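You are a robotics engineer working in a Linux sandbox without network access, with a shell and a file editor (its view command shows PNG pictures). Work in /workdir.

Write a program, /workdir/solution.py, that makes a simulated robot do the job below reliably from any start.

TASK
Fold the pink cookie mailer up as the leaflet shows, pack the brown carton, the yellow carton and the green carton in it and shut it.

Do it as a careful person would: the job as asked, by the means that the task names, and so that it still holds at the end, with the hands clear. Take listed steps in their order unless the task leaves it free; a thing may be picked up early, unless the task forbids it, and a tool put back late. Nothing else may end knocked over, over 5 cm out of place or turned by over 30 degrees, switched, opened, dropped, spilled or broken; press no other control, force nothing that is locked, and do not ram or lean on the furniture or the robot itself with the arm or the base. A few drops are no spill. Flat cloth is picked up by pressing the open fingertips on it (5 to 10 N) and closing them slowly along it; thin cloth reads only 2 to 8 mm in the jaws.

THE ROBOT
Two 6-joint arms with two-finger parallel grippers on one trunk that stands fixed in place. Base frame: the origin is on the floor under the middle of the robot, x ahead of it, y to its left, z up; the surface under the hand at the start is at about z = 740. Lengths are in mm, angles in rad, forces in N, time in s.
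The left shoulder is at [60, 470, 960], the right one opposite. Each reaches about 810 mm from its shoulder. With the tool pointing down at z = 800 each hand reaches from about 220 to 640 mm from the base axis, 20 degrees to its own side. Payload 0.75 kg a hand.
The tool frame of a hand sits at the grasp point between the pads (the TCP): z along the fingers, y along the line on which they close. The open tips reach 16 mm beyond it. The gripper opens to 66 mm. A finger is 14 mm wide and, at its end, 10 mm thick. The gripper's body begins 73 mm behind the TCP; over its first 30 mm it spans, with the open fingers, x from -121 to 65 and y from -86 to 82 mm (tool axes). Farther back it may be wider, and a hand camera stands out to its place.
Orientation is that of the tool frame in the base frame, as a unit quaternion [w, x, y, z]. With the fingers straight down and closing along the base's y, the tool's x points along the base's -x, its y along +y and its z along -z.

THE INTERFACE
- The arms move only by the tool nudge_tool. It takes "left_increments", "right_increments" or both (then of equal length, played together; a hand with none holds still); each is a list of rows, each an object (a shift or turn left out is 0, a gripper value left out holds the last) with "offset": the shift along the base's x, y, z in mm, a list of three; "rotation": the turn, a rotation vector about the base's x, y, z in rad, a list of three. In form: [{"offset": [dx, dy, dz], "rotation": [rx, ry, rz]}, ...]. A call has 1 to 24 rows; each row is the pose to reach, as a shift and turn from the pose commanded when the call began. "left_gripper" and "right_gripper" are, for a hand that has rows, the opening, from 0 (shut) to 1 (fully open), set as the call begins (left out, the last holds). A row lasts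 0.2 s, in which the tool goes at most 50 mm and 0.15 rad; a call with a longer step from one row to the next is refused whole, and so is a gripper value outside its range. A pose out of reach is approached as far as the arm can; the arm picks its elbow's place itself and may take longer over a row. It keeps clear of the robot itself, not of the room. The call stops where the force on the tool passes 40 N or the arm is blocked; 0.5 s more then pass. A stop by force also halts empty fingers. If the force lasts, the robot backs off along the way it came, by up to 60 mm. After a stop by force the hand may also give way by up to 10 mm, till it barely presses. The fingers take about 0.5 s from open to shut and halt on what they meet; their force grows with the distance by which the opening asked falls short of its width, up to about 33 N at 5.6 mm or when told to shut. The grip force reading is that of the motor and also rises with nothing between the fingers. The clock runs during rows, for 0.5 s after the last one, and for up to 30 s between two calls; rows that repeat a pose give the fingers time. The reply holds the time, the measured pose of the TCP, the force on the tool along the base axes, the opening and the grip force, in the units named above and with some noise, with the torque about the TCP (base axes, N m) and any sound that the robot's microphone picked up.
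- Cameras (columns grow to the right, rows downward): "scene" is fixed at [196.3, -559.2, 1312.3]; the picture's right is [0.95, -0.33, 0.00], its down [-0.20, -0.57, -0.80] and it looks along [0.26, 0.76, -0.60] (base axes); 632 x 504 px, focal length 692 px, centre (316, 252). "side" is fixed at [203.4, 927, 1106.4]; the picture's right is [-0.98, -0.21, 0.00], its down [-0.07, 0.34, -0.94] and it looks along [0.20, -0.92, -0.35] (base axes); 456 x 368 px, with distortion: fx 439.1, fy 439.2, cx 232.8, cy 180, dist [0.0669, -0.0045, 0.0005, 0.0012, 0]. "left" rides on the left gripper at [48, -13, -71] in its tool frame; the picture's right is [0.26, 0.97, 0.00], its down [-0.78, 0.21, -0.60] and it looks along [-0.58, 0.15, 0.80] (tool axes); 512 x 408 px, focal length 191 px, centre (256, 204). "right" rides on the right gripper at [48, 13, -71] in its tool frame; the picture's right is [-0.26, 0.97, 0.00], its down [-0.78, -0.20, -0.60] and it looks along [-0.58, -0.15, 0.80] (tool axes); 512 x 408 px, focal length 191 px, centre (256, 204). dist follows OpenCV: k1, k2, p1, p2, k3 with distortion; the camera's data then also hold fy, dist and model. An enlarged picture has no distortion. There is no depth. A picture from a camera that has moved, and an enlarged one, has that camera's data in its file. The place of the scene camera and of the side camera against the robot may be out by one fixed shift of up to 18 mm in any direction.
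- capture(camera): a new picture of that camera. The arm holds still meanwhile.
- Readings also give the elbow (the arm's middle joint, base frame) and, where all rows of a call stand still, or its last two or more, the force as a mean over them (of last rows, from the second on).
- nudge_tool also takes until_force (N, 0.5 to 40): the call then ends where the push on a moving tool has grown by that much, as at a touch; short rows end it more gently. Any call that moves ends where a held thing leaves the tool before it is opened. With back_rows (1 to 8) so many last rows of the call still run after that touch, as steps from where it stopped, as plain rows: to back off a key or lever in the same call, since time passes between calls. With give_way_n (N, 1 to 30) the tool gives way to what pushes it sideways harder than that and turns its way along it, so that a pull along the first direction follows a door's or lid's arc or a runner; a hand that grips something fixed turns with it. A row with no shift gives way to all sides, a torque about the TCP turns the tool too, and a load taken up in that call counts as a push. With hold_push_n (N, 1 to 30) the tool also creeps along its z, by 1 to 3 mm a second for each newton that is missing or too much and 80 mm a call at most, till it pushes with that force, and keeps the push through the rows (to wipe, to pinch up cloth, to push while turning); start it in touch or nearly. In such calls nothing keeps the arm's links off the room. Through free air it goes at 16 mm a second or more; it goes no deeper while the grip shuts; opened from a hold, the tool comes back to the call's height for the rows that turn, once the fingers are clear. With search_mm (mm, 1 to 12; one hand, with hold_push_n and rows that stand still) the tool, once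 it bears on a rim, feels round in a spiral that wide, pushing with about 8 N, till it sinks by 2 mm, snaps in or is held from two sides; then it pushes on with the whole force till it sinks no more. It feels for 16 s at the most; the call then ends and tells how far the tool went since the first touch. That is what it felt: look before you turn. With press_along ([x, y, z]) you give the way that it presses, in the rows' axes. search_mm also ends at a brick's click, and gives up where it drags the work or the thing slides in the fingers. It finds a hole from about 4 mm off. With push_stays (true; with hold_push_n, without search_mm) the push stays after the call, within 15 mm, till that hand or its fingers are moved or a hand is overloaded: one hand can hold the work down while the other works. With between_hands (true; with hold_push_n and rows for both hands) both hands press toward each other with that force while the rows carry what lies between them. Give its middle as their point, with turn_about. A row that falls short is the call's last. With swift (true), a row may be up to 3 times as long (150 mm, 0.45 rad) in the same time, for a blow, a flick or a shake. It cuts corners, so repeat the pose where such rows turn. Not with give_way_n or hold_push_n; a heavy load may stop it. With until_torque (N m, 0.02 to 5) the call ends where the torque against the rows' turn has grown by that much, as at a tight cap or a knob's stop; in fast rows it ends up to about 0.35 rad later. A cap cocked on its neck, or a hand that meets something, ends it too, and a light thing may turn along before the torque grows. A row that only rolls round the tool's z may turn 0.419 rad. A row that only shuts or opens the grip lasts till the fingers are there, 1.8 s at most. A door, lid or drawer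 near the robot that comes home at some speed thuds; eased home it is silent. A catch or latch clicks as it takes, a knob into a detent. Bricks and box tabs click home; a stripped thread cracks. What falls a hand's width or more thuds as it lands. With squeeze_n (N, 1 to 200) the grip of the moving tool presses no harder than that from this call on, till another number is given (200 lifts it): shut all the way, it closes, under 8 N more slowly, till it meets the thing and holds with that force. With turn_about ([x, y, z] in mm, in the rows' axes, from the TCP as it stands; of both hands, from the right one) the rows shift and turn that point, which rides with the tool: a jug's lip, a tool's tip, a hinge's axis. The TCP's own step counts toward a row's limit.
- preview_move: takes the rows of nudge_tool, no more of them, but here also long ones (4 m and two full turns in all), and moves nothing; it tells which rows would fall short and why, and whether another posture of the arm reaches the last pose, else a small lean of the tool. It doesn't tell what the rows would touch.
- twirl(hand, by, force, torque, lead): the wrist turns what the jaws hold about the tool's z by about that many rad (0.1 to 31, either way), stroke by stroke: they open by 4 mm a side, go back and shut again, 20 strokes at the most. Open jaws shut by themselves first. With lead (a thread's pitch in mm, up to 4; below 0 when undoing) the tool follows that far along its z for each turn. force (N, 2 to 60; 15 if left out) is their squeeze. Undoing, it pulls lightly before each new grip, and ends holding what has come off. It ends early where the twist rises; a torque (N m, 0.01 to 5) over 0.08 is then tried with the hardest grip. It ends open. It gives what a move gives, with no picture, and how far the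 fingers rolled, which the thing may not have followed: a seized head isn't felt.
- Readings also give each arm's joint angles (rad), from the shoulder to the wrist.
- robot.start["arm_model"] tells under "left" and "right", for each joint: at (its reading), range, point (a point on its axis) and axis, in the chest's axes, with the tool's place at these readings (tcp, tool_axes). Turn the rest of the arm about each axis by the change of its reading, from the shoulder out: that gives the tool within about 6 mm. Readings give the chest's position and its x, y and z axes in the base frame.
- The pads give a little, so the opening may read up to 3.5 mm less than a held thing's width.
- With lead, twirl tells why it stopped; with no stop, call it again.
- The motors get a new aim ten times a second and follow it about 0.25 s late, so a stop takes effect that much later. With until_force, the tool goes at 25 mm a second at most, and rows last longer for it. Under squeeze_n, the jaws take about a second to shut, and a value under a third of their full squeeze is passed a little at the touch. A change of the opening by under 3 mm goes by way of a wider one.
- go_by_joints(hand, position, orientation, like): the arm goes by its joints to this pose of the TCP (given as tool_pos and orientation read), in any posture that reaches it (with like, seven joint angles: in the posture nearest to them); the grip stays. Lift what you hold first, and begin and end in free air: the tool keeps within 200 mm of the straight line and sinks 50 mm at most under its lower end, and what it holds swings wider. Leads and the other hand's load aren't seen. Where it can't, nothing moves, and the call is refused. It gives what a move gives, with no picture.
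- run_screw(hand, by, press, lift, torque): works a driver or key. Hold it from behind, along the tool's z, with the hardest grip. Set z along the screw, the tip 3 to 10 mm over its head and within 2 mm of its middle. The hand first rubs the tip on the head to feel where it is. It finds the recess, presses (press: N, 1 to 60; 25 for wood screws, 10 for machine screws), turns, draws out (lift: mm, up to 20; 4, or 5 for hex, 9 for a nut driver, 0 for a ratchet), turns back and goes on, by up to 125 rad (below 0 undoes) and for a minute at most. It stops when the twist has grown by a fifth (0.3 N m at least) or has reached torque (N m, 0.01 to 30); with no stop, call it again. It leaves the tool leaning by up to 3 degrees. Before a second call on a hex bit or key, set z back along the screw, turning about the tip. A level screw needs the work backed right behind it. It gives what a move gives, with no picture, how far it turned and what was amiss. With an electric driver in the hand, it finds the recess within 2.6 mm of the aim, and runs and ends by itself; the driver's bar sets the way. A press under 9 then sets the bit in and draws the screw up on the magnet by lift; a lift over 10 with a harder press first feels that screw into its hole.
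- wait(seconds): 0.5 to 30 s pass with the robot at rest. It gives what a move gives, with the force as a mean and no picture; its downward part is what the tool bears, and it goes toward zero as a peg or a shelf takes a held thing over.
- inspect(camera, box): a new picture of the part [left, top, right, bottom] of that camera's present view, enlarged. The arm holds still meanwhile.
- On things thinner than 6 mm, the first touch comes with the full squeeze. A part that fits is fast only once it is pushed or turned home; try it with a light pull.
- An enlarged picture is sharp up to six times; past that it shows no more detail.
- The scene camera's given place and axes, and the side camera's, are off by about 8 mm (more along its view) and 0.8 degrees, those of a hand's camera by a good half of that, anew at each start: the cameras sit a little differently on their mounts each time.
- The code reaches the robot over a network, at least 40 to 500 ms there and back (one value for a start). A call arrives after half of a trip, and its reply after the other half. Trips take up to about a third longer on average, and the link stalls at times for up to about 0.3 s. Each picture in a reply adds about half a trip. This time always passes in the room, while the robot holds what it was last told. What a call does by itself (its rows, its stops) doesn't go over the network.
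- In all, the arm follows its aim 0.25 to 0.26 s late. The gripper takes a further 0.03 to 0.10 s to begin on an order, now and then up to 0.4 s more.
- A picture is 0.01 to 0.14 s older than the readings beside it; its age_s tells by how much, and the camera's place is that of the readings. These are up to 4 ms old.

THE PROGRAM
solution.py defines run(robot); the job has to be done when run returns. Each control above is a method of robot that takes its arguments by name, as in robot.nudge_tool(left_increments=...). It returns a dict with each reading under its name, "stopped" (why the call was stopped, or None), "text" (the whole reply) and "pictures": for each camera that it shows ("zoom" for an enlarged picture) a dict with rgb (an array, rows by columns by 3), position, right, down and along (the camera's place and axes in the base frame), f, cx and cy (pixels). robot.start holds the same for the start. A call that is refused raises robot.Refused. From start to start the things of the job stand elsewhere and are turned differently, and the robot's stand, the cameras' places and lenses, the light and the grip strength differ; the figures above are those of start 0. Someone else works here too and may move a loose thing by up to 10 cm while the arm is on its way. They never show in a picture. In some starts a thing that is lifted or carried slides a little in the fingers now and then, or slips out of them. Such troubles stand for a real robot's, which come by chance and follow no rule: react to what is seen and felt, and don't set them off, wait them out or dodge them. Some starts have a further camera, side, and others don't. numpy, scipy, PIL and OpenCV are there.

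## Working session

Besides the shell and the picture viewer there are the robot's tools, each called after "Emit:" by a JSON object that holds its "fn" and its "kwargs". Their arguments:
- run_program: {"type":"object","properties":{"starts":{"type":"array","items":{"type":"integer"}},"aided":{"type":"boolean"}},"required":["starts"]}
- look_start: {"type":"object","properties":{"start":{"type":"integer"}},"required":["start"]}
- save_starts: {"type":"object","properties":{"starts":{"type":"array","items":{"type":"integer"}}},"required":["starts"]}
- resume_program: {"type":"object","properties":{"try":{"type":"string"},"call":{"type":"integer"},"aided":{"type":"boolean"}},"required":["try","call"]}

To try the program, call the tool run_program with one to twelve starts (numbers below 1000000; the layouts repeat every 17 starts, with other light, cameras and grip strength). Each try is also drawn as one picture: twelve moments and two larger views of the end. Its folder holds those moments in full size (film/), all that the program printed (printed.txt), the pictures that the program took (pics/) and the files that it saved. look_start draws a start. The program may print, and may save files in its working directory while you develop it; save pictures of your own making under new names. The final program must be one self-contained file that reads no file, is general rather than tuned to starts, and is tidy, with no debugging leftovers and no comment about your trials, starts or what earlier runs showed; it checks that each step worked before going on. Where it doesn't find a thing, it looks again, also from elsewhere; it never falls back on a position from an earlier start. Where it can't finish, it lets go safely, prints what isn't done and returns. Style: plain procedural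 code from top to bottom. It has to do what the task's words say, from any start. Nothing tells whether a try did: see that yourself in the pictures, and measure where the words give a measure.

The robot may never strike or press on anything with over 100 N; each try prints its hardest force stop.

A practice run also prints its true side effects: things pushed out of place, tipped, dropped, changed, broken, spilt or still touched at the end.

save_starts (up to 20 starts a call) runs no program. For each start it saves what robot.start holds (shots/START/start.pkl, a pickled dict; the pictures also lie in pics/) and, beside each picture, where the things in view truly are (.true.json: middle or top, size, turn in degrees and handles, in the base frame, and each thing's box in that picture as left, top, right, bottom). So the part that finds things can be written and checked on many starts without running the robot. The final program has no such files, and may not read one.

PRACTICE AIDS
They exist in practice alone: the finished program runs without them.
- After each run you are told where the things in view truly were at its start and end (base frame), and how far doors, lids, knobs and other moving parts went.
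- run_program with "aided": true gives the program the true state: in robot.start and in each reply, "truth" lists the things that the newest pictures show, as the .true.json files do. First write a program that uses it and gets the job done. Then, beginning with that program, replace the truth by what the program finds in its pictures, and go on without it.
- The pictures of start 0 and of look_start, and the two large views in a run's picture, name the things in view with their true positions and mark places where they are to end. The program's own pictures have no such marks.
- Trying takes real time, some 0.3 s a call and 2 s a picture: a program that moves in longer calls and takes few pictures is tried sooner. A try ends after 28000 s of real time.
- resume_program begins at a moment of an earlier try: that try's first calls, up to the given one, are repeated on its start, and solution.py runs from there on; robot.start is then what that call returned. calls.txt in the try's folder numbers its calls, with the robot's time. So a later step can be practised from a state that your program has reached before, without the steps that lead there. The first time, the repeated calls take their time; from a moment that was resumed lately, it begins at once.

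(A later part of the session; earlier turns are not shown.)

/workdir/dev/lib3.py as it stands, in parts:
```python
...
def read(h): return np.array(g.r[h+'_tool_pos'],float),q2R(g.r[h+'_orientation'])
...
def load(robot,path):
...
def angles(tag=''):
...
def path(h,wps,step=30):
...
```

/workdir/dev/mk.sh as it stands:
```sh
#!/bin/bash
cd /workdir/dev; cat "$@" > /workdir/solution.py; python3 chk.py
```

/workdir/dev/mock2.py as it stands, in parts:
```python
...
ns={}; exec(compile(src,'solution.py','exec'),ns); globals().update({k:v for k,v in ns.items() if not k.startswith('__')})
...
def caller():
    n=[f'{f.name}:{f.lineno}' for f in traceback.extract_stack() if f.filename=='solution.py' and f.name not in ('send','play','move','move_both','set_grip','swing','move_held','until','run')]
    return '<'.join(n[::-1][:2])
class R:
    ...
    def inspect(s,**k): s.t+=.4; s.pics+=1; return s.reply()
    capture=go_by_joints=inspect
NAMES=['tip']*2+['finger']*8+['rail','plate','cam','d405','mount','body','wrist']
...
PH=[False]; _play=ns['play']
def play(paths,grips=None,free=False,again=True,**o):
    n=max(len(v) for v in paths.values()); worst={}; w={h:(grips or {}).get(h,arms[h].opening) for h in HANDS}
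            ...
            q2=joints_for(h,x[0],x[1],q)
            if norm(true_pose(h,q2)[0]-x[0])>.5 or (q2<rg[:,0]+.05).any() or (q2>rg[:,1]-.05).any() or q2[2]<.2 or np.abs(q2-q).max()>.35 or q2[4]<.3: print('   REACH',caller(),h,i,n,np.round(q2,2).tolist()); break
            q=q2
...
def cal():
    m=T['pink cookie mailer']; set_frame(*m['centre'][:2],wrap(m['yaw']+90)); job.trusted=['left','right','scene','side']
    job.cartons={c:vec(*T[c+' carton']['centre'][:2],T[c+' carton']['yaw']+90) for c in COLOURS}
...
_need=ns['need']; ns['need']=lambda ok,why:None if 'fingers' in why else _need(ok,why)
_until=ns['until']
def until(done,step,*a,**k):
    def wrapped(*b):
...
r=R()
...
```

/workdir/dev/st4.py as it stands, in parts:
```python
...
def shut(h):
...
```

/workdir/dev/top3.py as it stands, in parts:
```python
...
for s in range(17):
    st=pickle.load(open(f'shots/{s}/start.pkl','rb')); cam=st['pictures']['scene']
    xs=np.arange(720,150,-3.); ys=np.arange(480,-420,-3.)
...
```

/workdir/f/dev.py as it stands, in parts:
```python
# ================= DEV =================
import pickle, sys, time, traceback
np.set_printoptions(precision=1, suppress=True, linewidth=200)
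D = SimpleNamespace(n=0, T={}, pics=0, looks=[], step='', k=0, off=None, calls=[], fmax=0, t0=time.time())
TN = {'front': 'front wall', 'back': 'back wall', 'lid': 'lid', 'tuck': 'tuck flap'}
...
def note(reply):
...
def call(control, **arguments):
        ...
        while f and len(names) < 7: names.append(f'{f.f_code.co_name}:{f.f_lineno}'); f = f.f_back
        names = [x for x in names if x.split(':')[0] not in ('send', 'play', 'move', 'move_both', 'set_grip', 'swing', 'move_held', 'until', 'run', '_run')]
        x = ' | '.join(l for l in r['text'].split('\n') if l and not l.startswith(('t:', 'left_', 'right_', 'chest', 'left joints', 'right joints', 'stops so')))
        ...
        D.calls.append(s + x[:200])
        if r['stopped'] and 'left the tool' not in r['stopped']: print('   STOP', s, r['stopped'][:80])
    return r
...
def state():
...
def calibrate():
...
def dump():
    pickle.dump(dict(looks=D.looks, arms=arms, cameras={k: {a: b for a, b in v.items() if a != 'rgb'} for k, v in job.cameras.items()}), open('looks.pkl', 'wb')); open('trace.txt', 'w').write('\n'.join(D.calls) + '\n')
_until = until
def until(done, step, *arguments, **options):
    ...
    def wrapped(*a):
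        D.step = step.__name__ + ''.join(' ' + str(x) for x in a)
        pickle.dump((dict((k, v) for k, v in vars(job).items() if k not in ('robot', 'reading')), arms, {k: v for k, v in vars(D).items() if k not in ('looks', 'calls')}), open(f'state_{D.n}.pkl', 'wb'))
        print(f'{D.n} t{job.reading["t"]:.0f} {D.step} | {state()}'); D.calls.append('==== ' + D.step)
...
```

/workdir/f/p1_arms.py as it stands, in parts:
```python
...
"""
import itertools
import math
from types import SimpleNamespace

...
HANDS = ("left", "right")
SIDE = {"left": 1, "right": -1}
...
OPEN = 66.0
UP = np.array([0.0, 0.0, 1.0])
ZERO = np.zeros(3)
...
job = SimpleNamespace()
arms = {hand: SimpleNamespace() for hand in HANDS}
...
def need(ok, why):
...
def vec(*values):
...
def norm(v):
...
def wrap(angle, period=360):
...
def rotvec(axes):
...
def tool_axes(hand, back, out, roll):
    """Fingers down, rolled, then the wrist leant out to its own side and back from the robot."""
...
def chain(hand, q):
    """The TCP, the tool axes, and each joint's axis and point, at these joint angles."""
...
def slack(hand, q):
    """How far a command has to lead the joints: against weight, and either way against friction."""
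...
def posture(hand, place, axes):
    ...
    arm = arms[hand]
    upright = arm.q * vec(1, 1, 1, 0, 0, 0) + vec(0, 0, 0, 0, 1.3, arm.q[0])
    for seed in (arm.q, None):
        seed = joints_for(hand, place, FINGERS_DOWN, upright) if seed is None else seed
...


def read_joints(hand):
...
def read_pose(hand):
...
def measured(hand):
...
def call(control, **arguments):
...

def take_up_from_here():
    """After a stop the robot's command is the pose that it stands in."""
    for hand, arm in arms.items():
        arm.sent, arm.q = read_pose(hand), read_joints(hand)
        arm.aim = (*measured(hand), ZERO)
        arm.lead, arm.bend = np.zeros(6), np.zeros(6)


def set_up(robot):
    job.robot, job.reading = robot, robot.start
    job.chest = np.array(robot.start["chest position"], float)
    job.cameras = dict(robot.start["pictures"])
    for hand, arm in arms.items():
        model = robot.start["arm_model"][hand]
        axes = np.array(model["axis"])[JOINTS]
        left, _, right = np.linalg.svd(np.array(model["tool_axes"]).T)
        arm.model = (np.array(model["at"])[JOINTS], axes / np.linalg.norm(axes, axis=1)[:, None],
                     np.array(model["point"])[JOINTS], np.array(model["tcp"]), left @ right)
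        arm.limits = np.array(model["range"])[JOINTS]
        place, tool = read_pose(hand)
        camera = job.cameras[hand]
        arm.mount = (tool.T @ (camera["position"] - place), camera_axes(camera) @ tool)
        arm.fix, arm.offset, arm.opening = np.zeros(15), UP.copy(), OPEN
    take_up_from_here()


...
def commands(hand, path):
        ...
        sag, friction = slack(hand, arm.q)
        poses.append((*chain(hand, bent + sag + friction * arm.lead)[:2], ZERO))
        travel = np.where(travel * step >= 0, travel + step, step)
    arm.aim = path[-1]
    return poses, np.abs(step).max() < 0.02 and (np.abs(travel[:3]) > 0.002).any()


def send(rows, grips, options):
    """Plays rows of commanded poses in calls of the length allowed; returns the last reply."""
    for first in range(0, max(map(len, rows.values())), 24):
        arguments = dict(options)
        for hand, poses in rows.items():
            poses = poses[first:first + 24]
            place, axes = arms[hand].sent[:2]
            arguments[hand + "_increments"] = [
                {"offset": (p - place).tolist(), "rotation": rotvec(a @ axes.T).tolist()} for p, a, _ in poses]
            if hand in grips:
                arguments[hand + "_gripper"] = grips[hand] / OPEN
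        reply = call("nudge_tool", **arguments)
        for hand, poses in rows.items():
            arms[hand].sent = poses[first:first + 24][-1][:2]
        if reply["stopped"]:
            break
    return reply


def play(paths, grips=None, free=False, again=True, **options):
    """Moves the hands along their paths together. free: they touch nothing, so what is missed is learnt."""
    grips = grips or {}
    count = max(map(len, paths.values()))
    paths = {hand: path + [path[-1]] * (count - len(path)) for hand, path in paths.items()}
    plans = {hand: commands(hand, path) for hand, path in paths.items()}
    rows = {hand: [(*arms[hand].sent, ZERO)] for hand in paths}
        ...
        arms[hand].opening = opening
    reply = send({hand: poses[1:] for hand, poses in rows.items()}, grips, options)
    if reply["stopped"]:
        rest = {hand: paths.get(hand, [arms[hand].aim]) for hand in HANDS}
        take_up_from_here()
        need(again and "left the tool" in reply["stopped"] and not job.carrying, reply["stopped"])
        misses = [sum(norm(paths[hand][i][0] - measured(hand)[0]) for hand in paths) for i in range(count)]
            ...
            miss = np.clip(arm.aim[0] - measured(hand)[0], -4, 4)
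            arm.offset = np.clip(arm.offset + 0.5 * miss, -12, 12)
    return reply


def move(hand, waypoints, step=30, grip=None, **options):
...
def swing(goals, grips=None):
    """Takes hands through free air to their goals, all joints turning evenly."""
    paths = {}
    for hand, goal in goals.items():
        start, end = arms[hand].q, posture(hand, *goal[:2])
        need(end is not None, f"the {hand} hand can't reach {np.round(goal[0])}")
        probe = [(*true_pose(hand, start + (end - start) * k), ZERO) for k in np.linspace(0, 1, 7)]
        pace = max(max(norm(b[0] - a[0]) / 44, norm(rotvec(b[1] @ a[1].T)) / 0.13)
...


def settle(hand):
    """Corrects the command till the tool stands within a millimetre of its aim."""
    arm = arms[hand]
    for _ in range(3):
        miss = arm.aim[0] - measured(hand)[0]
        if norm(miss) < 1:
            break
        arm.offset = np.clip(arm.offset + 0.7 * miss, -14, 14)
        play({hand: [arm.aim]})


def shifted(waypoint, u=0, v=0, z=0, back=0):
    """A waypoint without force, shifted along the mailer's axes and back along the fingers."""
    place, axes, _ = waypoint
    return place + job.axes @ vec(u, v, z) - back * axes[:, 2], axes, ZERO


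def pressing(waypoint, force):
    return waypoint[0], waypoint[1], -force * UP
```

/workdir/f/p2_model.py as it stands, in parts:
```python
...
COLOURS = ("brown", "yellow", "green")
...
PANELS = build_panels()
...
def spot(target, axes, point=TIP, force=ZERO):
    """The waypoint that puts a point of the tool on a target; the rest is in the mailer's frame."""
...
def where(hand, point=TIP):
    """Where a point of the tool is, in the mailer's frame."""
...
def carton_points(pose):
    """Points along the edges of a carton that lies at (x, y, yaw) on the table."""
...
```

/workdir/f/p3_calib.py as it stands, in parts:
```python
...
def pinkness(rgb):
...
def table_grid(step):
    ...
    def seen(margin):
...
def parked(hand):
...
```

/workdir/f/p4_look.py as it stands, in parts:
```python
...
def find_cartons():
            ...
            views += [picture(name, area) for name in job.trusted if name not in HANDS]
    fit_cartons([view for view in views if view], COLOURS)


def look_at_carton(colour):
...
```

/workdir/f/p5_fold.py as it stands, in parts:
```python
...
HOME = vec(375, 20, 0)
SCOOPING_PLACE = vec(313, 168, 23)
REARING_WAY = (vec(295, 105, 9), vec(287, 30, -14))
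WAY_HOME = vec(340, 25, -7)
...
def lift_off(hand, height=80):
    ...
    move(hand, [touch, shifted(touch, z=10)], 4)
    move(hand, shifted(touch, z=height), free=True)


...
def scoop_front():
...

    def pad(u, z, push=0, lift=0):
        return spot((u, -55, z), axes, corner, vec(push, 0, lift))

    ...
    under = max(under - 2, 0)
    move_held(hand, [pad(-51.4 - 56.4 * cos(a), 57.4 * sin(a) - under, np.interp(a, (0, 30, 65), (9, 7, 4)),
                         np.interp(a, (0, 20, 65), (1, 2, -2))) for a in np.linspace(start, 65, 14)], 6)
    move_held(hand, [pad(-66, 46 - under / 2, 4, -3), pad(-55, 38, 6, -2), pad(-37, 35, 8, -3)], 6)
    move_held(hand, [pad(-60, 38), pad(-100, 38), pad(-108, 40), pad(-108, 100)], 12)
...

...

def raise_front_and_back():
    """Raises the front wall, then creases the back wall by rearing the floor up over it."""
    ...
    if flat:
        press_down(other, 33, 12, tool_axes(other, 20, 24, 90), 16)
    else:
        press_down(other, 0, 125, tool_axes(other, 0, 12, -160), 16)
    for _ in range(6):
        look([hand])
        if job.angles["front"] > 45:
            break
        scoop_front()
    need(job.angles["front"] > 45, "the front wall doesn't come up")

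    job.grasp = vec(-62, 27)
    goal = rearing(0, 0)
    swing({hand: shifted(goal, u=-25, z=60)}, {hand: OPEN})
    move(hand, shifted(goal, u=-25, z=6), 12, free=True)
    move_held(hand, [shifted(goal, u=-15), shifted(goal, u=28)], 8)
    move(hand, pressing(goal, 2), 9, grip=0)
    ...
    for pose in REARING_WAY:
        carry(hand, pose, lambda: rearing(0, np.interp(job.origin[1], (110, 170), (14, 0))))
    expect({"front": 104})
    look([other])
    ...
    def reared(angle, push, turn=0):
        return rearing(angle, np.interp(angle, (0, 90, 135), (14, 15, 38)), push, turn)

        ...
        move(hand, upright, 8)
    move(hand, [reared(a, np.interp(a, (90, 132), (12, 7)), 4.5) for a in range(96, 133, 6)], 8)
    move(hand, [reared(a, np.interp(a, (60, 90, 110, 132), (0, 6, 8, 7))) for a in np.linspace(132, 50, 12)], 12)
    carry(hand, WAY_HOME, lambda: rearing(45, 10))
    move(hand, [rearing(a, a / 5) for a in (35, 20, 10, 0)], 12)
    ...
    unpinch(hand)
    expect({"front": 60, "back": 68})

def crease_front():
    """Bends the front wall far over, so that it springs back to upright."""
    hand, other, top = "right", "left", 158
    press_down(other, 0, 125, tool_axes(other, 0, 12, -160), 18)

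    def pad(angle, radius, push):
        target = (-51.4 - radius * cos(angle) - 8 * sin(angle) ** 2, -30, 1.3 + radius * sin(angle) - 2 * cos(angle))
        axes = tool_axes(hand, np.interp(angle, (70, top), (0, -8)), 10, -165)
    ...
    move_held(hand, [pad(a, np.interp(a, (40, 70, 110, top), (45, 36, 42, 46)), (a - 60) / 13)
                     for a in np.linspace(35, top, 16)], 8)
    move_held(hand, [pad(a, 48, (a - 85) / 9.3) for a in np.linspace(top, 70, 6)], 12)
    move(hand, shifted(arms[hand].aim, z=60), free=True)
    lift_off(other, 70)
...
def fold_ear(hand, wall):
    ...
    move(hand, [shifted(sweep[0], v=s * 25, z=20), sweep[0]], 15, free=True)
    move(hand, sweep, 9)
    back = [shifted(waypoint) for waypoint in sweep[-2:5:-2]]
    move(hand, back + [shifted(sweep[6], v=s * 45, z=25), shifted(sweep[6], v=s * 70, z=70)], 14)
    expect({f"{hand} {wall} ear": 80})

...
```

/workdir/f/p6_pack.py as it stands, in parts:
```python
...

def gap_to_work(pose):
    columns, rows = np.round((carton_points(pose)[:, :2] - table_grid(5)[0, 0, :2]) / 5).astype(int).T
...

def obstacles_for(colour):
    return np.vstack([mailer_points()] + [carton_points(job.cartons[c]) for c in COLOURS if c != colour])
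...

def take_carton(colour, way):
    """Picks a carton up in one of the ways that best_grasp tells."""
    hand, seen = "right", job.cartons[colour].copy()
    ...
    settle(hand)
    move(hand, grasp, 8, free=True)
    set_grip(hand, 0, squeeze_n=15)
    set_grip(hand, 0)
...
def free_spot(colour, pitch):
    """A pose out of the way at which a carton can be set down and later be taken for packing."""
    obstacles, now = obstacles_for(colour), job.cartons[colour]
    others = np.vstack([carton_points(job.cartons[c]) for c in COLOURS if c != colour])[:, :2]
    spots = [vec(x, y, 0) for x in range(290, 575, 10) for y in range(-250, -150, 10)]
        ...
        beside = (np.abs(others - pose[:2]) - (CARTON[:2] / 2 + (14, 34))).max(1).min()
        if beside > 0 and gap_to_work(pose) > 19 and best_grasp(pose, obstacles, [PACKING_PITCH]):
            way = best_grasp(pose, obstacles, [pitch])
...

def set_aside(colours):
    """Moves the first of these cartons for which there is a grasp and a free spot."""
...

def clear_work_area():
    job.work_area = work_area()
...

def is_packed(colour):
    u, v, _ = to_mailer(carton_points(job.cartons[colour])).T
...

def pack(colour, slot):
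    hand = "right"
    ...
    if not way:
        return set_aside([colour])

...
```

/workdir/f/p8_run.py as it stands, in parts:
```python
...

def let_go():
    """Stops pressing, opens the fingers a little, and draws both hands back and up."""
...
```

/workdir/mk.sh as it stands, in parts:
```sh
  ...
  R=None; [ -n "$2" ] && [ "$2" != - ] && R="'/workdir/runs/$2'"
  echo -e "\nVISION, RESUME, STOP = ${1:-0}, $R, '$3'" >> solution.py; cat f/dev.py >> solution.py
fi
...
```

```bash
cd /workdir; cat sub.py; python3 - <<'E'
from sub import *
A='p1_arms.py'
sub(A,"import itertools\nimport math\n","import collections\nimport itertools\nimport math\nimport re\n")
sub(A,'''    upright = arm.q * vec(1, 1, 1, 0, 0, 0) + vec(0, 0, 0, 0, 1.3, arm.q[0])
''','''    x, y, _ = place - job.chest - arm.model[2][0]
    heading = -SIDE[hand] * math.atan2(y, x)
    upright = vec(heading, 0.3, 1.5, 0, 1.35, heading)
''')
between(A,"def take_up_from_here():","def set_up(robot):",'''def take_up_from_here():
    """Goes on from the poses that the hands stand in; what they are commanded to is no longer known well."""
    for hand, arm in arms.items():
        arm.q, arm.aim = read_joints(hand), (*measured(hand), ZERO)
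        arm.lead, arm.bend, arm.lost = np.zeros(6), np.zeros(6), True


def regain(hand):
    """A move by the joints to where the hand is makes its command known again."""
    arm = arms[hand]
    q = arm.q + slack(hand, arm.q)[0]
    place, axes = chain(hand, q)[:2]
    x, y, z, w = Rotation.from_matrix(axes).as_quat()
    try:
        call("go_by_joints", hand=hand, position=place.tolist(), orientation=[w, x, y, z],
             like=np.insert(q, 2, 0).tolist())
        arm.sent, arm.offset, arm.lost = (place, axes), UP.copy(), False
    except Trouble as trouble:
        print(trouble)


''')
sub(A,"        arm.fix, arm.offset, arm.opening = np.zeros(15), UP.copy(), OPEN\n","        arm.sent, arm.fix, arm.offset, arm.opening = (place, tool), np.zeros(15), UP.copy(), OPEN\n")
sub(A,'''        poses.append((*chain(hand, bent + sag + friction * arm.lead)[:2], ZERO))
        travel = np.where(travel * step >= 0, travel + step, step)
    arm.aim = path[-1]
''','''        command = np.clip(bent + sag + friction * arm.lead, *(arm.limits + (0.015, -0.015)).T)
        poses.append((*chain(hand, command)[:2], ZERO))
        travel = np.where(travel * step >= 0, travel + step, step)
        if norm(place - arm.aim[0]) > 0.5:
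            arm.heading = (place - arm.aim[0]) / norm(place - arm.aim[0])
        arm.aim = place, axes, force
''')
between(A,"def send(rows, grips, options):","def play(",'''def send(rows, grips, options):
    """Plays rows of commanded poses in calls of the length allowed; returns why it stopped, if it did."""
    for first in range(0, max(map(len, rows.values())), 24):
        arguments = dict(options)
        for hand, poses in rows.items():
            place, axes = arms[hand].sent
            arguments[hand + "_increments"] = [
                {"offset": (p - place).tolist(), "rotation": rotvec(a @ axes.T).tolist()}
                for p, a, _ in poses[first:first + 24]]
            if hand in grips:
                arguments[hand + "_gripper"] = grips[hand] / OPEN
        reply = call("nudge_tool", **arguments)
        if reply["stopped"]:
            for hand, arm in arms.items():
                arm.sent = read_pose(hand)
            return reply["stopped"]
        short = re.search(r"\\w+ hand out of reach.*?row (\\d+)", reply["text"])
        for hand, poses in rows.items():
            arms[hand].sent = poses[first:first + (int(short[1]) if short else 24)][-1][:2]
        if short:
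            return short[0]
    return None


''')
sub(A,'''    reply = send({hand: poses[1:] for hand, poses in rows.items()}, grips, options)
    if reply["stopped"]:''','''    stopped = send({hand: poses[1:] for hand, poses in rows.items()}, grips, options)
    if stopped:''')
sub(A,'''        need(again and "left the tool" in reply["stopped"] and not job.carrying, reply["stopped"])''','''        need(again and "left the tool" in stopped and not job.carrying, stopped)''')
sub(A,'''            arm.offset = np.clip(arm.offset + 0.5 * miss, -12, 12)
    return reply
''','''            arm.offset = np.clip(arm.offset + 0.5 * miss, -12, 12)
    return job.reading
''')
sub(A,'''    for hand, goal in goals.items():
        start, end =''','''    for hand, goal in goals.items():
        if arms[hand].lost:
            regain(hand)
        start, end =''')
between(A,"def settle(hand):","def shifted(",'''def settle(hand):
    """Comes up to the aim again from the same side, with the command corrected, till the tool is on it."""
    arm = arms[hand]
    place, axes, _ = arm.aim
    for _ in range(2):
        miss = place - measured(hand)[0]
        if norm(miss) < 1.6:
            break
        arm.offset = np.clip(arm.offset + 0.8 * miss, -14, 14)
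        play({hand: [(place - back * arm.heading, axes, ZERO) for back in (8, 8, 4, 1.5, 0)]})


def dwell(seconds):
    """A crease that is held bent for a while springs back less."""
    call("wait", seconds=seconds)


''')
sub(A,'''        arm.sent, arm.fix, arm.offset, arm.opening = (place, tool), np.zeros(15), UP.copy(), OPEN
    take_up_from_here()
''','''        arm.sent, arm.fix, arm.offset, arm.opening = (place, tool), np.zeros(15), UP.copy(), OPEN
    take_up_from_here()
    for arm in arms.values():
        arm.lost = False
''')
F='p5_fold.py'
sub(F,"SCOOPING_PLACE = vec(313, 168, 23)","SCOOPING_PLACE = vec(319, 135, 25)")
sub(F,"REARING_WAY = (vec(295, 105, 9), vec(287, 30, -14))","REARING_WAY = (vec(300, 90, 9), vec(289, 30, -14))")
sub(F,'''        return spot((u, -55, z), axes, corner, vec(push, 0, lift))''','''        return spot((u, np.interp(u, (-90, -55), (-46, -58)), z), axes, corner, vec(push, 0, lift))''')
sub(F,"np.interp(a, (0, 30, 65), (9, 7, 4))","np.interp(a, (0, 30, 65), (8, 6.5, 4))")
sub(F,"pad(-55, 38, 6, -2), pad(-37, 35, 8, -3)], 6)","pad(-55, 38, 5, -2), pad(-42, 35, 6, -3)], 6)")
sub(F,'''        press_down(other, 33, 12, tool_axes(other, 20, 24, 90), 16)''','''        press_down(other, 20, -13, tool_axes(other, 20, 35, 90), 16)''')
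between(F,"    for _ in range(6):\n        look([hand])","    job.grasp = vec(-62, 27)",'''    look([hand])
    for _ in range(3):
        if front_is_started() or flat and distance_from(SCOOPING_PLACE) > 40:
            break
        scoop_front()
        look([hand])
    if not front_is_started():
        return lift_off(other)

''')
sub(F,"def raise_front_and_back():",'''def front_is_started():
    return job.angles["front"] > 33


def raise_front_and_back():''')
sub(F,'''    move(hand, shifted(goal, u=-25, z=6), 12, free=True)
    move_held(hand, [shifted(goal, u=-15), shifted(goal, u=28)], 8)''','''    move(hand, shifted(goal, u=-25, z=-5), 12, free=True)
    move_held(hand, [shifted(goal, u=-10, z=-5), shifted(goal, u=10), shifted(goal, u=28)], 8)''')
sub(F,"lambda: rearing(0, np.interp(job.origin[1], (110, 170), (14, 0))))","lambda: rearing(0, np.interp(job.origin[1], (90, 140), (14, 0))))")
sub(F,'''4.5) for a in range(96, 133, 6)], 8)
''','''4.5) for a in range(96, 133, 6)], 8)
    dwell(4)
''')
sub(F,'expect({"front": 60, "back": 68})','expect({"front": 45, "back": 74})')
sub(F,'''    hand, other, top = "right", "left", 158
''','''    hand, other, top = "right", "left", 158
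    if job.angles["front"] > 62 and distance_from(HOME) > 30:
        pinch_front(hand)
        unpinch(hand)
''')
sub(F,'''                     for a in np.linspace(35, top, 16)], 8)
''','''                     for a in np.linspace(35, top, 16)], 8)
    dwell(10)
''')
sub(F,"    move(hand, sweep, 9)\n","    move(hand, sweep, 9)\n    dwell(4)\n")
sub(F,'ear": 80})','ear": 84})')
P='p6_pack.py'
between(P,"def gap_to_work(pose):","def obstacles_for",'''def gap_to(area, pose):
    columns, rows = np.round((carton_points(pose)[:, :2] - table_grid(5)[0, 0, :2]) / 5).astype(int).T
    return area[rows, columns].min()


def in_the_way():
    area = work_area()
    return sorted((c for c in COLOURS if gap_to(area, job.cartons[c]) < 14), key=lambda c: job.cartons[c][1])


''')
sub(P,"    obstacles, now = obstacles_for(colour), job.cartons[colour]\n","    obstacles, now, area = obstacles_for(colour), job.cartons[colour], work_area()\n")
sub(P,"gap_to_work(pose) > 19","gap_to(area, pose) > 19")
between(P,"def clear_work_area():","def is_packed","")
sub(P,"def set_aside(colours):","def set_aside(*colours):")
sub(P,"return set_aside([colour])","return set_aside(colour)")
sub(P,'''    move(hand, grasp, 8, free=True)
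''','''    move(hand, grasp, 8)
    need(norm(measured(hand)[0] - grasp[0]) < 7, f"a finger has met the {colour} carton")
''')
R='p8_run.py'
between(R,"def until(done","ENDMARK",'') if False else None
s=open('f/'+R).read(); s=s[:s.index("def until(done")]+'''def next_step():
    """The step that is needed next, with its arguments; None once the job is done."""
    if tuck_is_in():
        return None if lid_is_shut() else (press_lid,)
    if all(side_is_shut(hand) for hand in HANDS):
        for colour, slot in zip(COLOURS, SLOTS):
            if not is_packed(colour):
                return pack, colour, slot
        for hand in HANDS:
            if not (tuck_is_folded() and wing_is_folded(hand)):
                return fold_flaps, hand
        return (lead_tuck_in,) if lid_slope() < 76 else (lower_lid,)
    if job.angles["back"] < 20 and in_the_way():
        return set_aside, *in_the_way()
    if job.angles["back"] < 20 and distance_from(SCOOPING_PLACE) > (45 if front_is_started() else 25):
        return (slide_blank,)
    if job.angles["back"] < 55:
        return (raise_front_and_back,)
    if job.angles["front"] < 74:
        return (crease_front,)
    for hand in HANDS:
        if not (side_is_shut(hand) or ear_is_in(hand, "back") and ear_is_in(hand, "front")):
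            return fold_ears, hand
    return shut_side, "right" if side_is_shut("left") else "left"


def attempt(step, *arguments):
    """Takes a step, and looks at what it has done."""
    try:
        step(*arguments)
    except Trouble as trouble:
        print(f"{step.__name__}: {trouble}")
        let_go()
    if step is not set_aside:
        look()
    if step in (set_aside, slide_blank, pack) or step is shut_side and all(map(side_is_shut, HANDS)):
        find_cartons()


def run(robot):
    set_up(robot)
    job.carrying, job.cartons = False, {}
    job.angles, job.changed = {name: 0.0 for name in PANELS if name != "floor"}, set()
    tries = collections.Counter()
    try:
        calibrate()
        find_cartons()
        for step in iter(next_step, None):
            tries[step] += 1
            need(tries[step] <= TRIES, f"{step[0].__name__} didn't work in {TRIES} tries")
            attempt(*step)
        print("The mailer is folded, packed and shut.")
        swing({hand: parked(hand) for hand in HANDS})
    except Trouble as trouble:
        print("The job isn't done:", trouble)
        let_go()
'''
s=s.replace("def let_go():","TRIES = 5\n\n\ndef let_go():")
open('f/'+R,'w').write(s)
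s=open('f/dev.py').read()
s=s[:s.index("_until = until")]+'''_attempt = attempt
def attempt(step, *a):
    D.step = step.__name__ + ''.join(' ' + str(x) for x in a)
    pickle.dump((dict((k, v) for k, v in vars(job).items() if k not in ('robot', 'reading')), arms, {k: v for k, v in vars(D).items() if k not in ('looks', 'calls')}), open(f'state_{D.n}.pkl', 'wb'))
    if step not in (set_aside,): print(f'{D.n} t{job.reading["t"]:.0f} {D.step.replace("raise_front_and_back", "rfb")} | {state()}')
    D.calls.append('==== ' + D.step); D.seen[D.step] = D.seen.get(D.step, 0) + 1
    if STOP and D.step.startswith(STOP) or D.seen[D.step] > MAXTRY: raise SystemExit
    _attempt(step, *a)
_set_up = set_up
def set_up(robot):
    if not RESUME: note(robot.start); return _set_up(robot)
    job.robot, job.reading = robot, robot.start
_find_cartons = find_cartons
def find_cartons():
    if RESUME and not hasattr(D, 'resumed'):
        j, a, d = pickle.load(open(RESUME, 'rb')); vars(job).update(j); arms.update(a); vars(D).update(d); D.resumed = True; D.pics = 0; D.seen = {}; D.t0 = time.time()
        for t in D.T.values(): t['n'] = -1
        return
    _find_cartons()
_run = run
def run(robot):
    try: _run(robot)
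    except SystemExit: pass
    except Exception: print(traceback.format_exc()[-900:])
    print(f'END {D.n} t{job.reading["t"]:.0f} real {time.strftime("%H:%M", time.gmtime(D.t0))}+{time.time() - D.t0:.0f} pics {D.pics} | {state() if hasattr(job, "origin") else ""}'); dump()
'''
s=s.replace("k=0, off=None","seen={}, off=None").replace("import pickle, sys","MAXTRY = 3\nimport pickle, sys")
s=s.replace("'until', 'run', '_run')","'attempt', '_attempt', 'run', '_run')").replace("if k not in ('looks', 'calls')","if k not in ('looks', 'calls', 'resumed')")
s=s.replace("if r['stopped'] and 'left the tool' not in r['stopped']: print('   STOP', s, r['stopped'][:80])","if r['stopped'] and 'left the tool' not in r['stopped'] or 'out of reach' in x: print('   STOP', s[:60], x[x.find('reach') + 36:][:90] if 'reach' in x else '')")
open('f/dev.py','w').write(s)
s=open('dev/mock2.py').read()
a=s.index("_until=ns['until']"); b=s.index("r=R()")
s=s[:a]+'''_attempt=ns['attempt']
def attempt(step,*b):
    print('%.0f %s %s'%(r.t,step.__name__,b),{c:p.round().tolist() for c,p in job.cartons.items()} if step.__name__ in ('slide_blank',) else '')
    if STOP and step.__name__==STOP: raise SystemExit
    _attempt(step,*b)
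ns['attempt']=attempt
'''+s[b:]
s=s.replace("'until','run'","'attempt','run'")
open('dev/mock2.py','w').write(s)
E
./mk.sh 0; timeout 400 python3 dev/mock2.py 12 2>&1 | cut -c1-170
```

```text
def sub(f,a,b,n=1):
    f='/workdir/f/'+f if '/' not in f else f
    s=open(f).read(); assert s.count(a)>=1,(f,a); assert n==0 or s.count(a)==1,('many',f,a); open(f,'w').write(s.replace(a,b))
def between(f,a,b,new):
    """replace from the start of a up to (not including) b"""
    f='/workdir/f/'+f; s=open(f).read(); i=s.index(a); j=s.index(b,i+1) if b else len(s); open(f,'w').write(s[:i]+new+s[j:])
12 set_aside ('green', 'yellow', 'brown') 
43 set_aside ('yellow', 'brown') 
79 set_aside ('brown',) 
106 slide_blank () {'brown': [500.0, -250.0, 0.0], 'yellow': [380.0, -250.0, 0.0], 'green': [290.0, -250.0, 0.0]}
132 raise_front_and_back () 
   fr lift_off:989<raise_front_and_back:1157 l:rail-r:d405 5@1/3 l:plate-r:d405 7@0/3
      carry:1011<raise_front_and_back:1162 r:rail-stand 4@7/8
      raise_front_and_back:1174 r:rail-stand 8@0/30
Traceback (most recent call last):
  File "/workdir/dev/mock2.py", line 95, in <module>
    try: ns['run'](r)
         ~~~~~~~~~^^^
  File "solution.py", line 1767, in run
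    attempt(*step)
    ~~~~~~~^^^^^^^
  File "/workdir/dev/mock2.py", line 91, in attempt
    _attempt(step,*b)
    ~~~~~~~~^^^^^^^^^
  File "solution.py", line 1746, in attempt
    step(*arguments)
    ~~~~^^^^^^^^^^^^
  File "solution.py", line 1180, in raise_front_and_back
    dwell(4)
    ~~~~~^^^
  File "solution.py", line 385, in dwell
    call("wait", seconds=seconds)
    ~~~~^^^^^^^^^^^^^^^^^^^^^^^^^
  File "solution.py", line 199, in call
    reply = getattr(job.robot, control)(**arguments)
            ~~~~~~~^^^^^^^^^^^^^^^^^^^^
AttributeError: 'R' object has no attribute 'wait'
```

```bash
cd /workdir; python3 - <<'E'
from sub import *
F='p5_fold.py'
sub(F,"    move(hand, shifted(touch, z=height), free=True)","    move(hand, shifted(touch, v=SIDE[hand] * height / 2, z=height), free=True)")
sub(F,"(90, 140), (14, 0))))","(90, 140), (19, 0))))")
sub(F,"(0, 90, 135), (14, 15, 38))","(0, 90, 135), (19, 15, 38))")
sub(F,'expect({"front": 104})','expect({"front": 109})')
sub(F,"vec(289, 30, -14))","vec(292, 28, -14))")
sub('/workdir/dev/mock2.py',"    capture=go_by_joints=inspect","    capture=go_by_joints=wait=inspect")
sub('/workdir/dev/mock2.py',"(q2>rg[:,1]-.05).any()","(q2>rg[:,1]-.09).any()")
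E
./mk.sh 0; timeout 400 python3 dev/mock2.py 12 2>&1 | cut -c1-150 | tail -n +5
```

```text
132 raise_front_and_back () 
      carry:1011<raise_front_and_back:1162 r:rail-stand 9@7/8
   fr raise_front_and_back:1176 l:d405-leaflet 10@5/6
      raise_front_and_back:1183 r:rail-stand 7@8/9
249 crease_front () 
      crease_front:1205 l:plate-r:rail 12@15/18
      crease_front:1208 l:plate-r:rail 11@1/11
283 fold_ears ('left',) 
338 fold_ears ('right',) 
393 shut_side ('left',) 
      roll_side:1285<shut_side:1342 l:plate-r:cam 14@14/15 l:rail-r:cam 14@11/15
   fr right_back_wall:1304<shut_side:1347 r:finger-Rfrontear -1@3/4 r:tip-Rfrontear -1@2/4
   fr shut_side:1352 r:tip-Rfrontear -5@0/10 r:finger-Rwing -3@0/10 r:tip-back -1@0/10 r:tip-Rbackear 0@0/10
481 shut_side ('right',) 
   fr pinch_front:1032<shut_side:1341 l:finger-Ltop 2@5/6
      roll_side:1285<shut_side:1342 l:cam-r:rail 11@11/15 l:cam-r:plate 11@13/15
      click_side:1313<shut_side:1348 l:cam-r:plate 15@0/3
555 pack ('brown', 45.5) 
   REACH pack:1498 right 5 7 [1.13, 1.13, 0.62, -0.3, 1.27, -1.94]
   REACH release_carton:1442<pack:1499 right 0 1 [1.13, 1.15, 0.62, -0.3, 1.25, -1.94]
   REACH pack:1501 right 0 5 [1.13, 1.13, 0.62, -0.3, 1.27, -1.94]
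605 pack ('yellow', -45.5) 
654 pack ('green', 0) 
      release_carton:1442<pack:1499 r:tip-brown 1@0/1 r:tip-yellow 1@0/1
703 fold_flaps ('left',) 
   fr fold_tuck:1555<fold_flaps:1589 l:tip-tuck -5@0/6
   fr fold_wing:1570<fold_flaps:1592 l:finger-Lwing 2@8/9
771 fold_flaps ('right',) 
   fr fold_wing:1570<fold_flaps:1592 r:finger-Rwing 2@8/9
818 pack ('brown', 45.5) 
pack: there is no way to set a carton aside
828 pack ('brown', 45.5) 
pack: there is no way to set a carton aside
841 pack ('brown', 45.5) 
pack: there is no way to set a carton aside
853 pack ('brown', 45.5) 
pack: there is no way to set a carton aside
The job isn't done: pack didn't work in 5 tries
mock time 867 s, calls 534, pics 190
```

```bash
cd /workdir; python3 - <<'E'
from sub import *
P='p6_pack.py'
between(P,"def is_packed(colour):","def pack(",'''def lies_in_mailer(colour):
    u, v, _ = to_mailer(carton_points(job.cartons[colour])).T
    return u.min() > -46 and u.max() < 52 and np.abs(v).max() < 82


''')
sub(P,'''    take_carton(colour, way)
    place, axes, _''','''    q = posture(hand, *over_slot(28)[:2])
    if q is None or q[1] > 1.18:
        hold_side("left", CLOSING_PLACE)
        return free_side("left")
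    take_carton(colour, way)
    place, axes, _''')
sub('p4_look.py',"    fit_cartons([view for view in views if view], COLOURS)\n","    fit_cartons([view for view in views if view], COLOURS)\n    job.packed = [colour for colour in COLOURS if lies_in_mailer(colour)]\n")
sub('p8_run.py',"if not is_packed(colour):","if colour not in job.packed:")
E
cat > dev/data.py <<'E'
import sys,pickle,glob,os,numpy as np,cv2,time
src=''.join(open(f).read() for f in sorted(glob.glob('/workdir/f/p?_*.py'))); exec(compile(src,'solution.py','exec'))
np.set_printoptions(precision=1,suppress=True,linewidth=200)
def load(run):
    d=pickle.load(open(f'/workdir/runs/{run}/looks.pkl','rb')); files=[f for f in sorted(glob.glob(f'/workdir/runs/{run}/pics/*.png'),key=lambda f:int(os.path.basename(f).split('_')[0])) if not os.path.basename(f).startswith('000')]
    for L in d['looks']:
        for v in L['views']: v['file']=files[v['index']-1]
    return d
def views_of(L): return [dict(v,rgb=cv2.imread(v['file'])[...,::-1].copy()) for v in L['views']]
def sheet(out,ims,cols,w=400):
    h=int(w*0.8); ims=[cv2.resize(i,(w,h),interpolation=cv2.INTER_AREA) for i in ims]; ims+=[ims[0]*0]*(-len(ims)%cols)
    cv2.imwrite(out,np.vstack([np.hstack(ims[i:i+cols]) for i in range(0,len(ims),cols)])[...,::-1])
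def true_xy(L,c,yaw):
    o,p,a=L['off']; return vec(*(p+rz(a)[:2,:2]@(vec(*c[:2])-o)),yaw+a)
E
python3 - <<'E'
import sys; sys.path.insert(0,'/workdir/dev')
from data import *
ims=[]
for s in (8,9,12):
    d=load(f'102_start{s}'); C=[L for L in d['looks'] if L['kind']=='cartons']
    ims+=[v['rgb'] for v in views_of(C[0])]+[views_of(C[1])[0]['rgb']]
sheet('v/c1.png',ims,5,380)
E
```

```text
(no output)
```

View /workdir/v/c1.png

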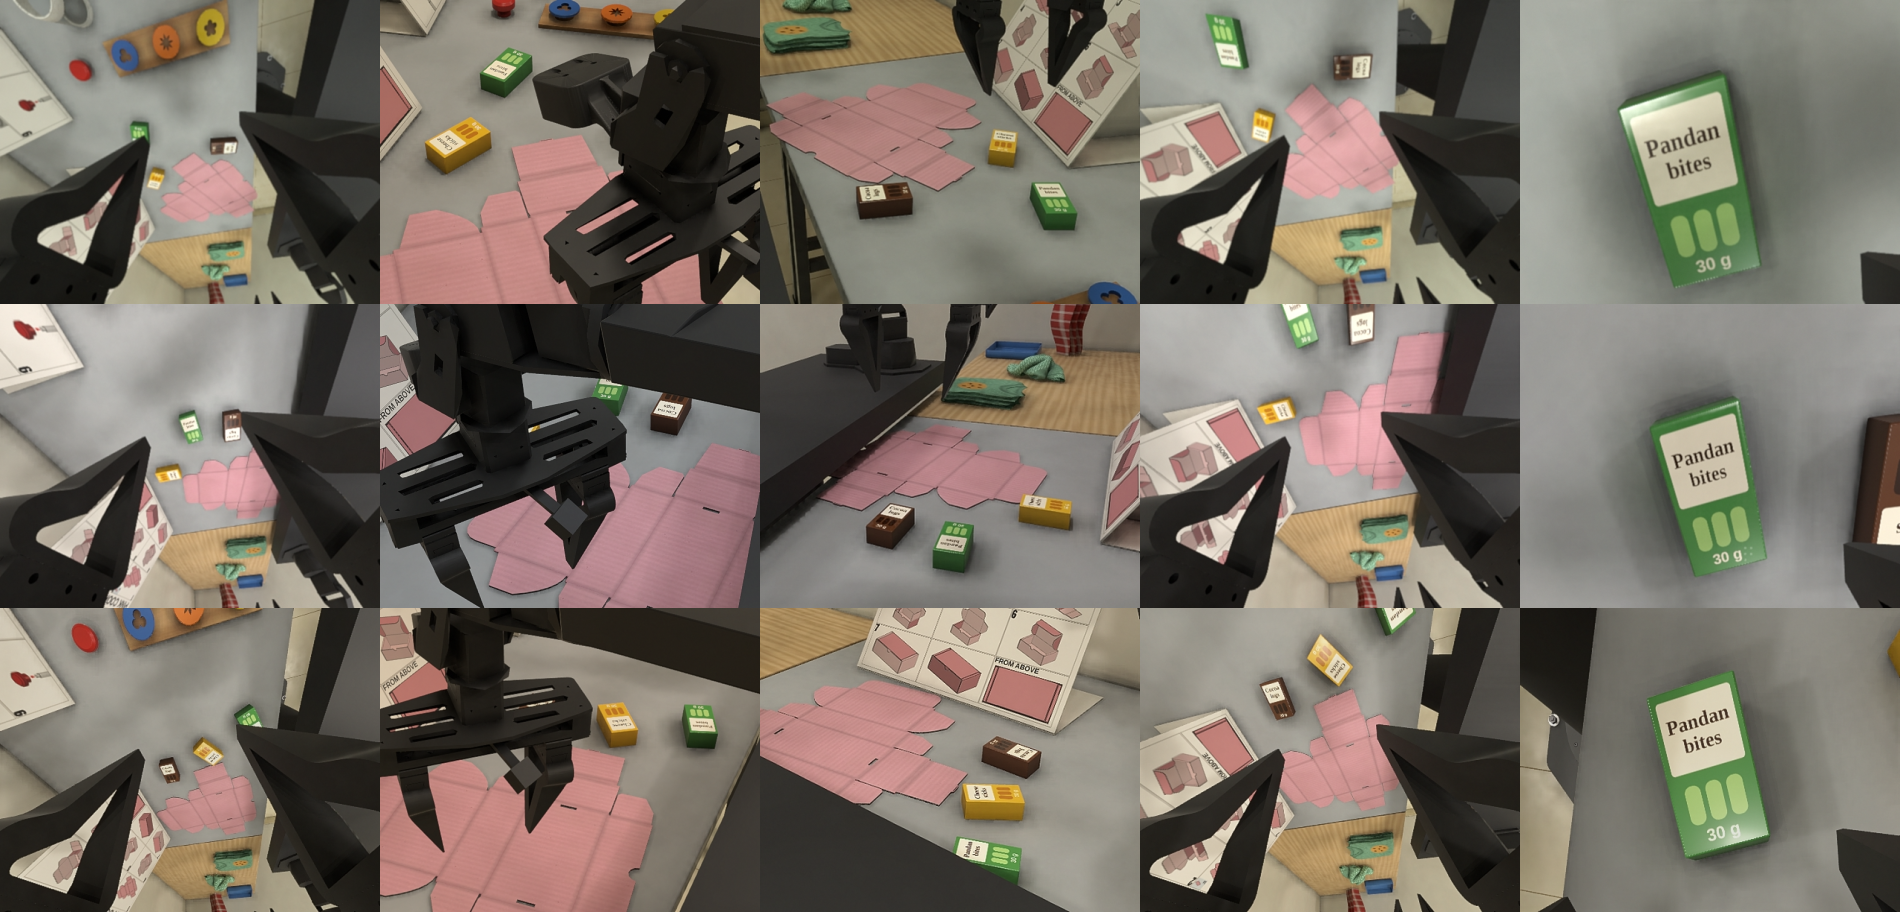

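```bash
cd /workdir; cat > dev/col1.py <<'E'
import sys,json; sys.path.insert(0,'/workdir/dev')
from data import *
def balanced(rgb):
    rgb=cv2.GaussianBlur(rgb.astype(np.float32),(0,0),0.6); top=rgb.max(2)
    plain=(top>70)&(rgb.min(2)>0.72*top)&(pinkness(rgb)<0.02)
    return rgb/np.median(rgb[plain],0)
H={c:[] for c in COLOURS+('rack','pink','disc')}
for s in range(17):
    st=pickle.load(open(f'shots/{s}/start.pkl','rb'))
    for name in ('scene','side'):
        cam=st['pictures'][name]; hsv=cv2.cvtColor(balanced(cam['rgb']),cv2.COLOR_RGB2HSV)
        T={t['name']:t for t in json.load(open(glob.glob(f'shots/{s}/pics/*{name}.true.json')[0]))['things']}
        for c,k in [(c,c+' carton') for c in COLOURS]+[('rack','wooden disc rest'),('pink','pink cookie mailer'),('disc','yellow flower disc')]:
            if k in T:
                b=[v for kk,v in T[k].items() if 'box' in kk][0]; x=hsv[int(b[1]):int(b[3]),int(b[0]):int(b[2])].reshape(-1,3); x=x[(x[:,1]>.28)&(x[:,2]>.12)]
                x[:,0]=wrap(x[:,0]-60)+60
                if len(x)>100: H[c].append(np.percentile(x,[15,50,85],axis=0).T.ravel()*np.repeat([1,100,100],3))
for c,v in H.items(): print(c,len(v)); print(np.percentile(v,[5,50,95],axis=0).round())
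E
python3 dev/col1.py
```

```text
Traceback (most recent call last):
  File "/workdir/dev/col1.py", line 15, in <module>
    b=[v for kk,v in T[k].items() if 'box' in kk][0]; x=hsv[int(b[1]):int(b[3]),int(b[0]):int(b[2])].reshape(-1,3); x=x[(x[:,1]>.28)&(x[:,2]>.12)]
      ~~~~~~~~~~~~~~~~~~~~~~~~~~~~~~~~~~~~~~~~~~~^^^
IndexError: list index out of range
```

```bash
cd /workdir; python3 -c "
import json,glob
d=json.load(open(glob.glob('shots/0/pics/*scene.true.json')[0])); print(d.keys()); print([t for t in d['things'] if 'green' in t['name']])"; sed -i "s/if 'box' in kk\]/if 'pic' in kk or 'px' in kk or 'box' in kk]/" dev/col1.py; python3 dev/col1.py
```

```text
dict_keys(['time_s', 'things'])
[{'name': 'green carton', 'centre': [485.0, -68.0, 754.0], 'size': [40.0, 72.0, 28.0], 'yaw': -68.0, 'tilt': 0, 'foot_top_z': [740.0, 768.0], 'box': [381, 311, 450, 375]}]Traceback (most recent call last):
  File "/workdir/dev/col1.py", line 15, in <module>
    b=[v for kk,v in T[k].items() if 'pic' in kk or 'px' in kk or 'box' in kk][0]; x=hsv[int(b[1]):int(b[3]),int(b[0]):int(b[2])].reshape(-1,3); x=x[(x[:,1]>.28)&(x[:,2]>.12)]
      ~~~~~~~~~~~~~~~~~~~~~~~~~~~~~~~~~~~~~~~~~~~~~~~~~~~~~~~~~~~~~~~~~~~~~~~~^^^
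IndexError: list index out of range
```

```bash
cd /workdir; sed -i "s/            if k in T:/            if k in T and 'box' in T[k]:/" dev/col1.py; python3 dev/col1.py
```

```text
brown 34
[[12. 15. 17. 32. 38. 44. 20. 27. 39.]
 [16. 18. 21. 36. 46. 49. 27. 34. 58.]
 [19. 21. 38. 42. 50. 57. 34. 56. 66.]]
yellow 34
[[ 37.  40.  41.  37.  63.  76.  50.  69. 118.]
 [ 40.  41.  43.  47.  72.  79.  64.  83. 136.]
 [ 41.  43.  45.  55.  77.  81.  79. 123. 150.]]
green 34
[[ 99. 106. 111.  31.  39.  43.  30.  40.  64.]
 [106. 114. 117.  35.  43.  47.  39.  52.  98.]
 [113. 121. 123.  39.  47.  51.  49.  84. 111.]]
rack 5
[[ 25.  28.  44.  38.  47.  64.  42.  80. 107.]
 [ 26.  30.  49.  39.  51.  67.  53.  97. 125.]
 [ 30. 181. 221.  41.  65.  80.  91. 103. 129.]]
pink 22
[[-20. -19. -18.  28.  28.  28.  77.  95. 100.]
 [-14. -13. -11.  28.  29.  29.  97. 105. 111.]
 [-10.  -8.  -5.  28.  29.  31. 116. 121. 135.]]
disc 5
[[ 40.  47.  49.  47.  62.  75.  61. 116. 133.]
 [ 42.  48.  49.  56.  73.  81.  69. 132. 140.]
 [ 47.  50.  51.  60.  79.  82. 106. 135. 147.]]
```

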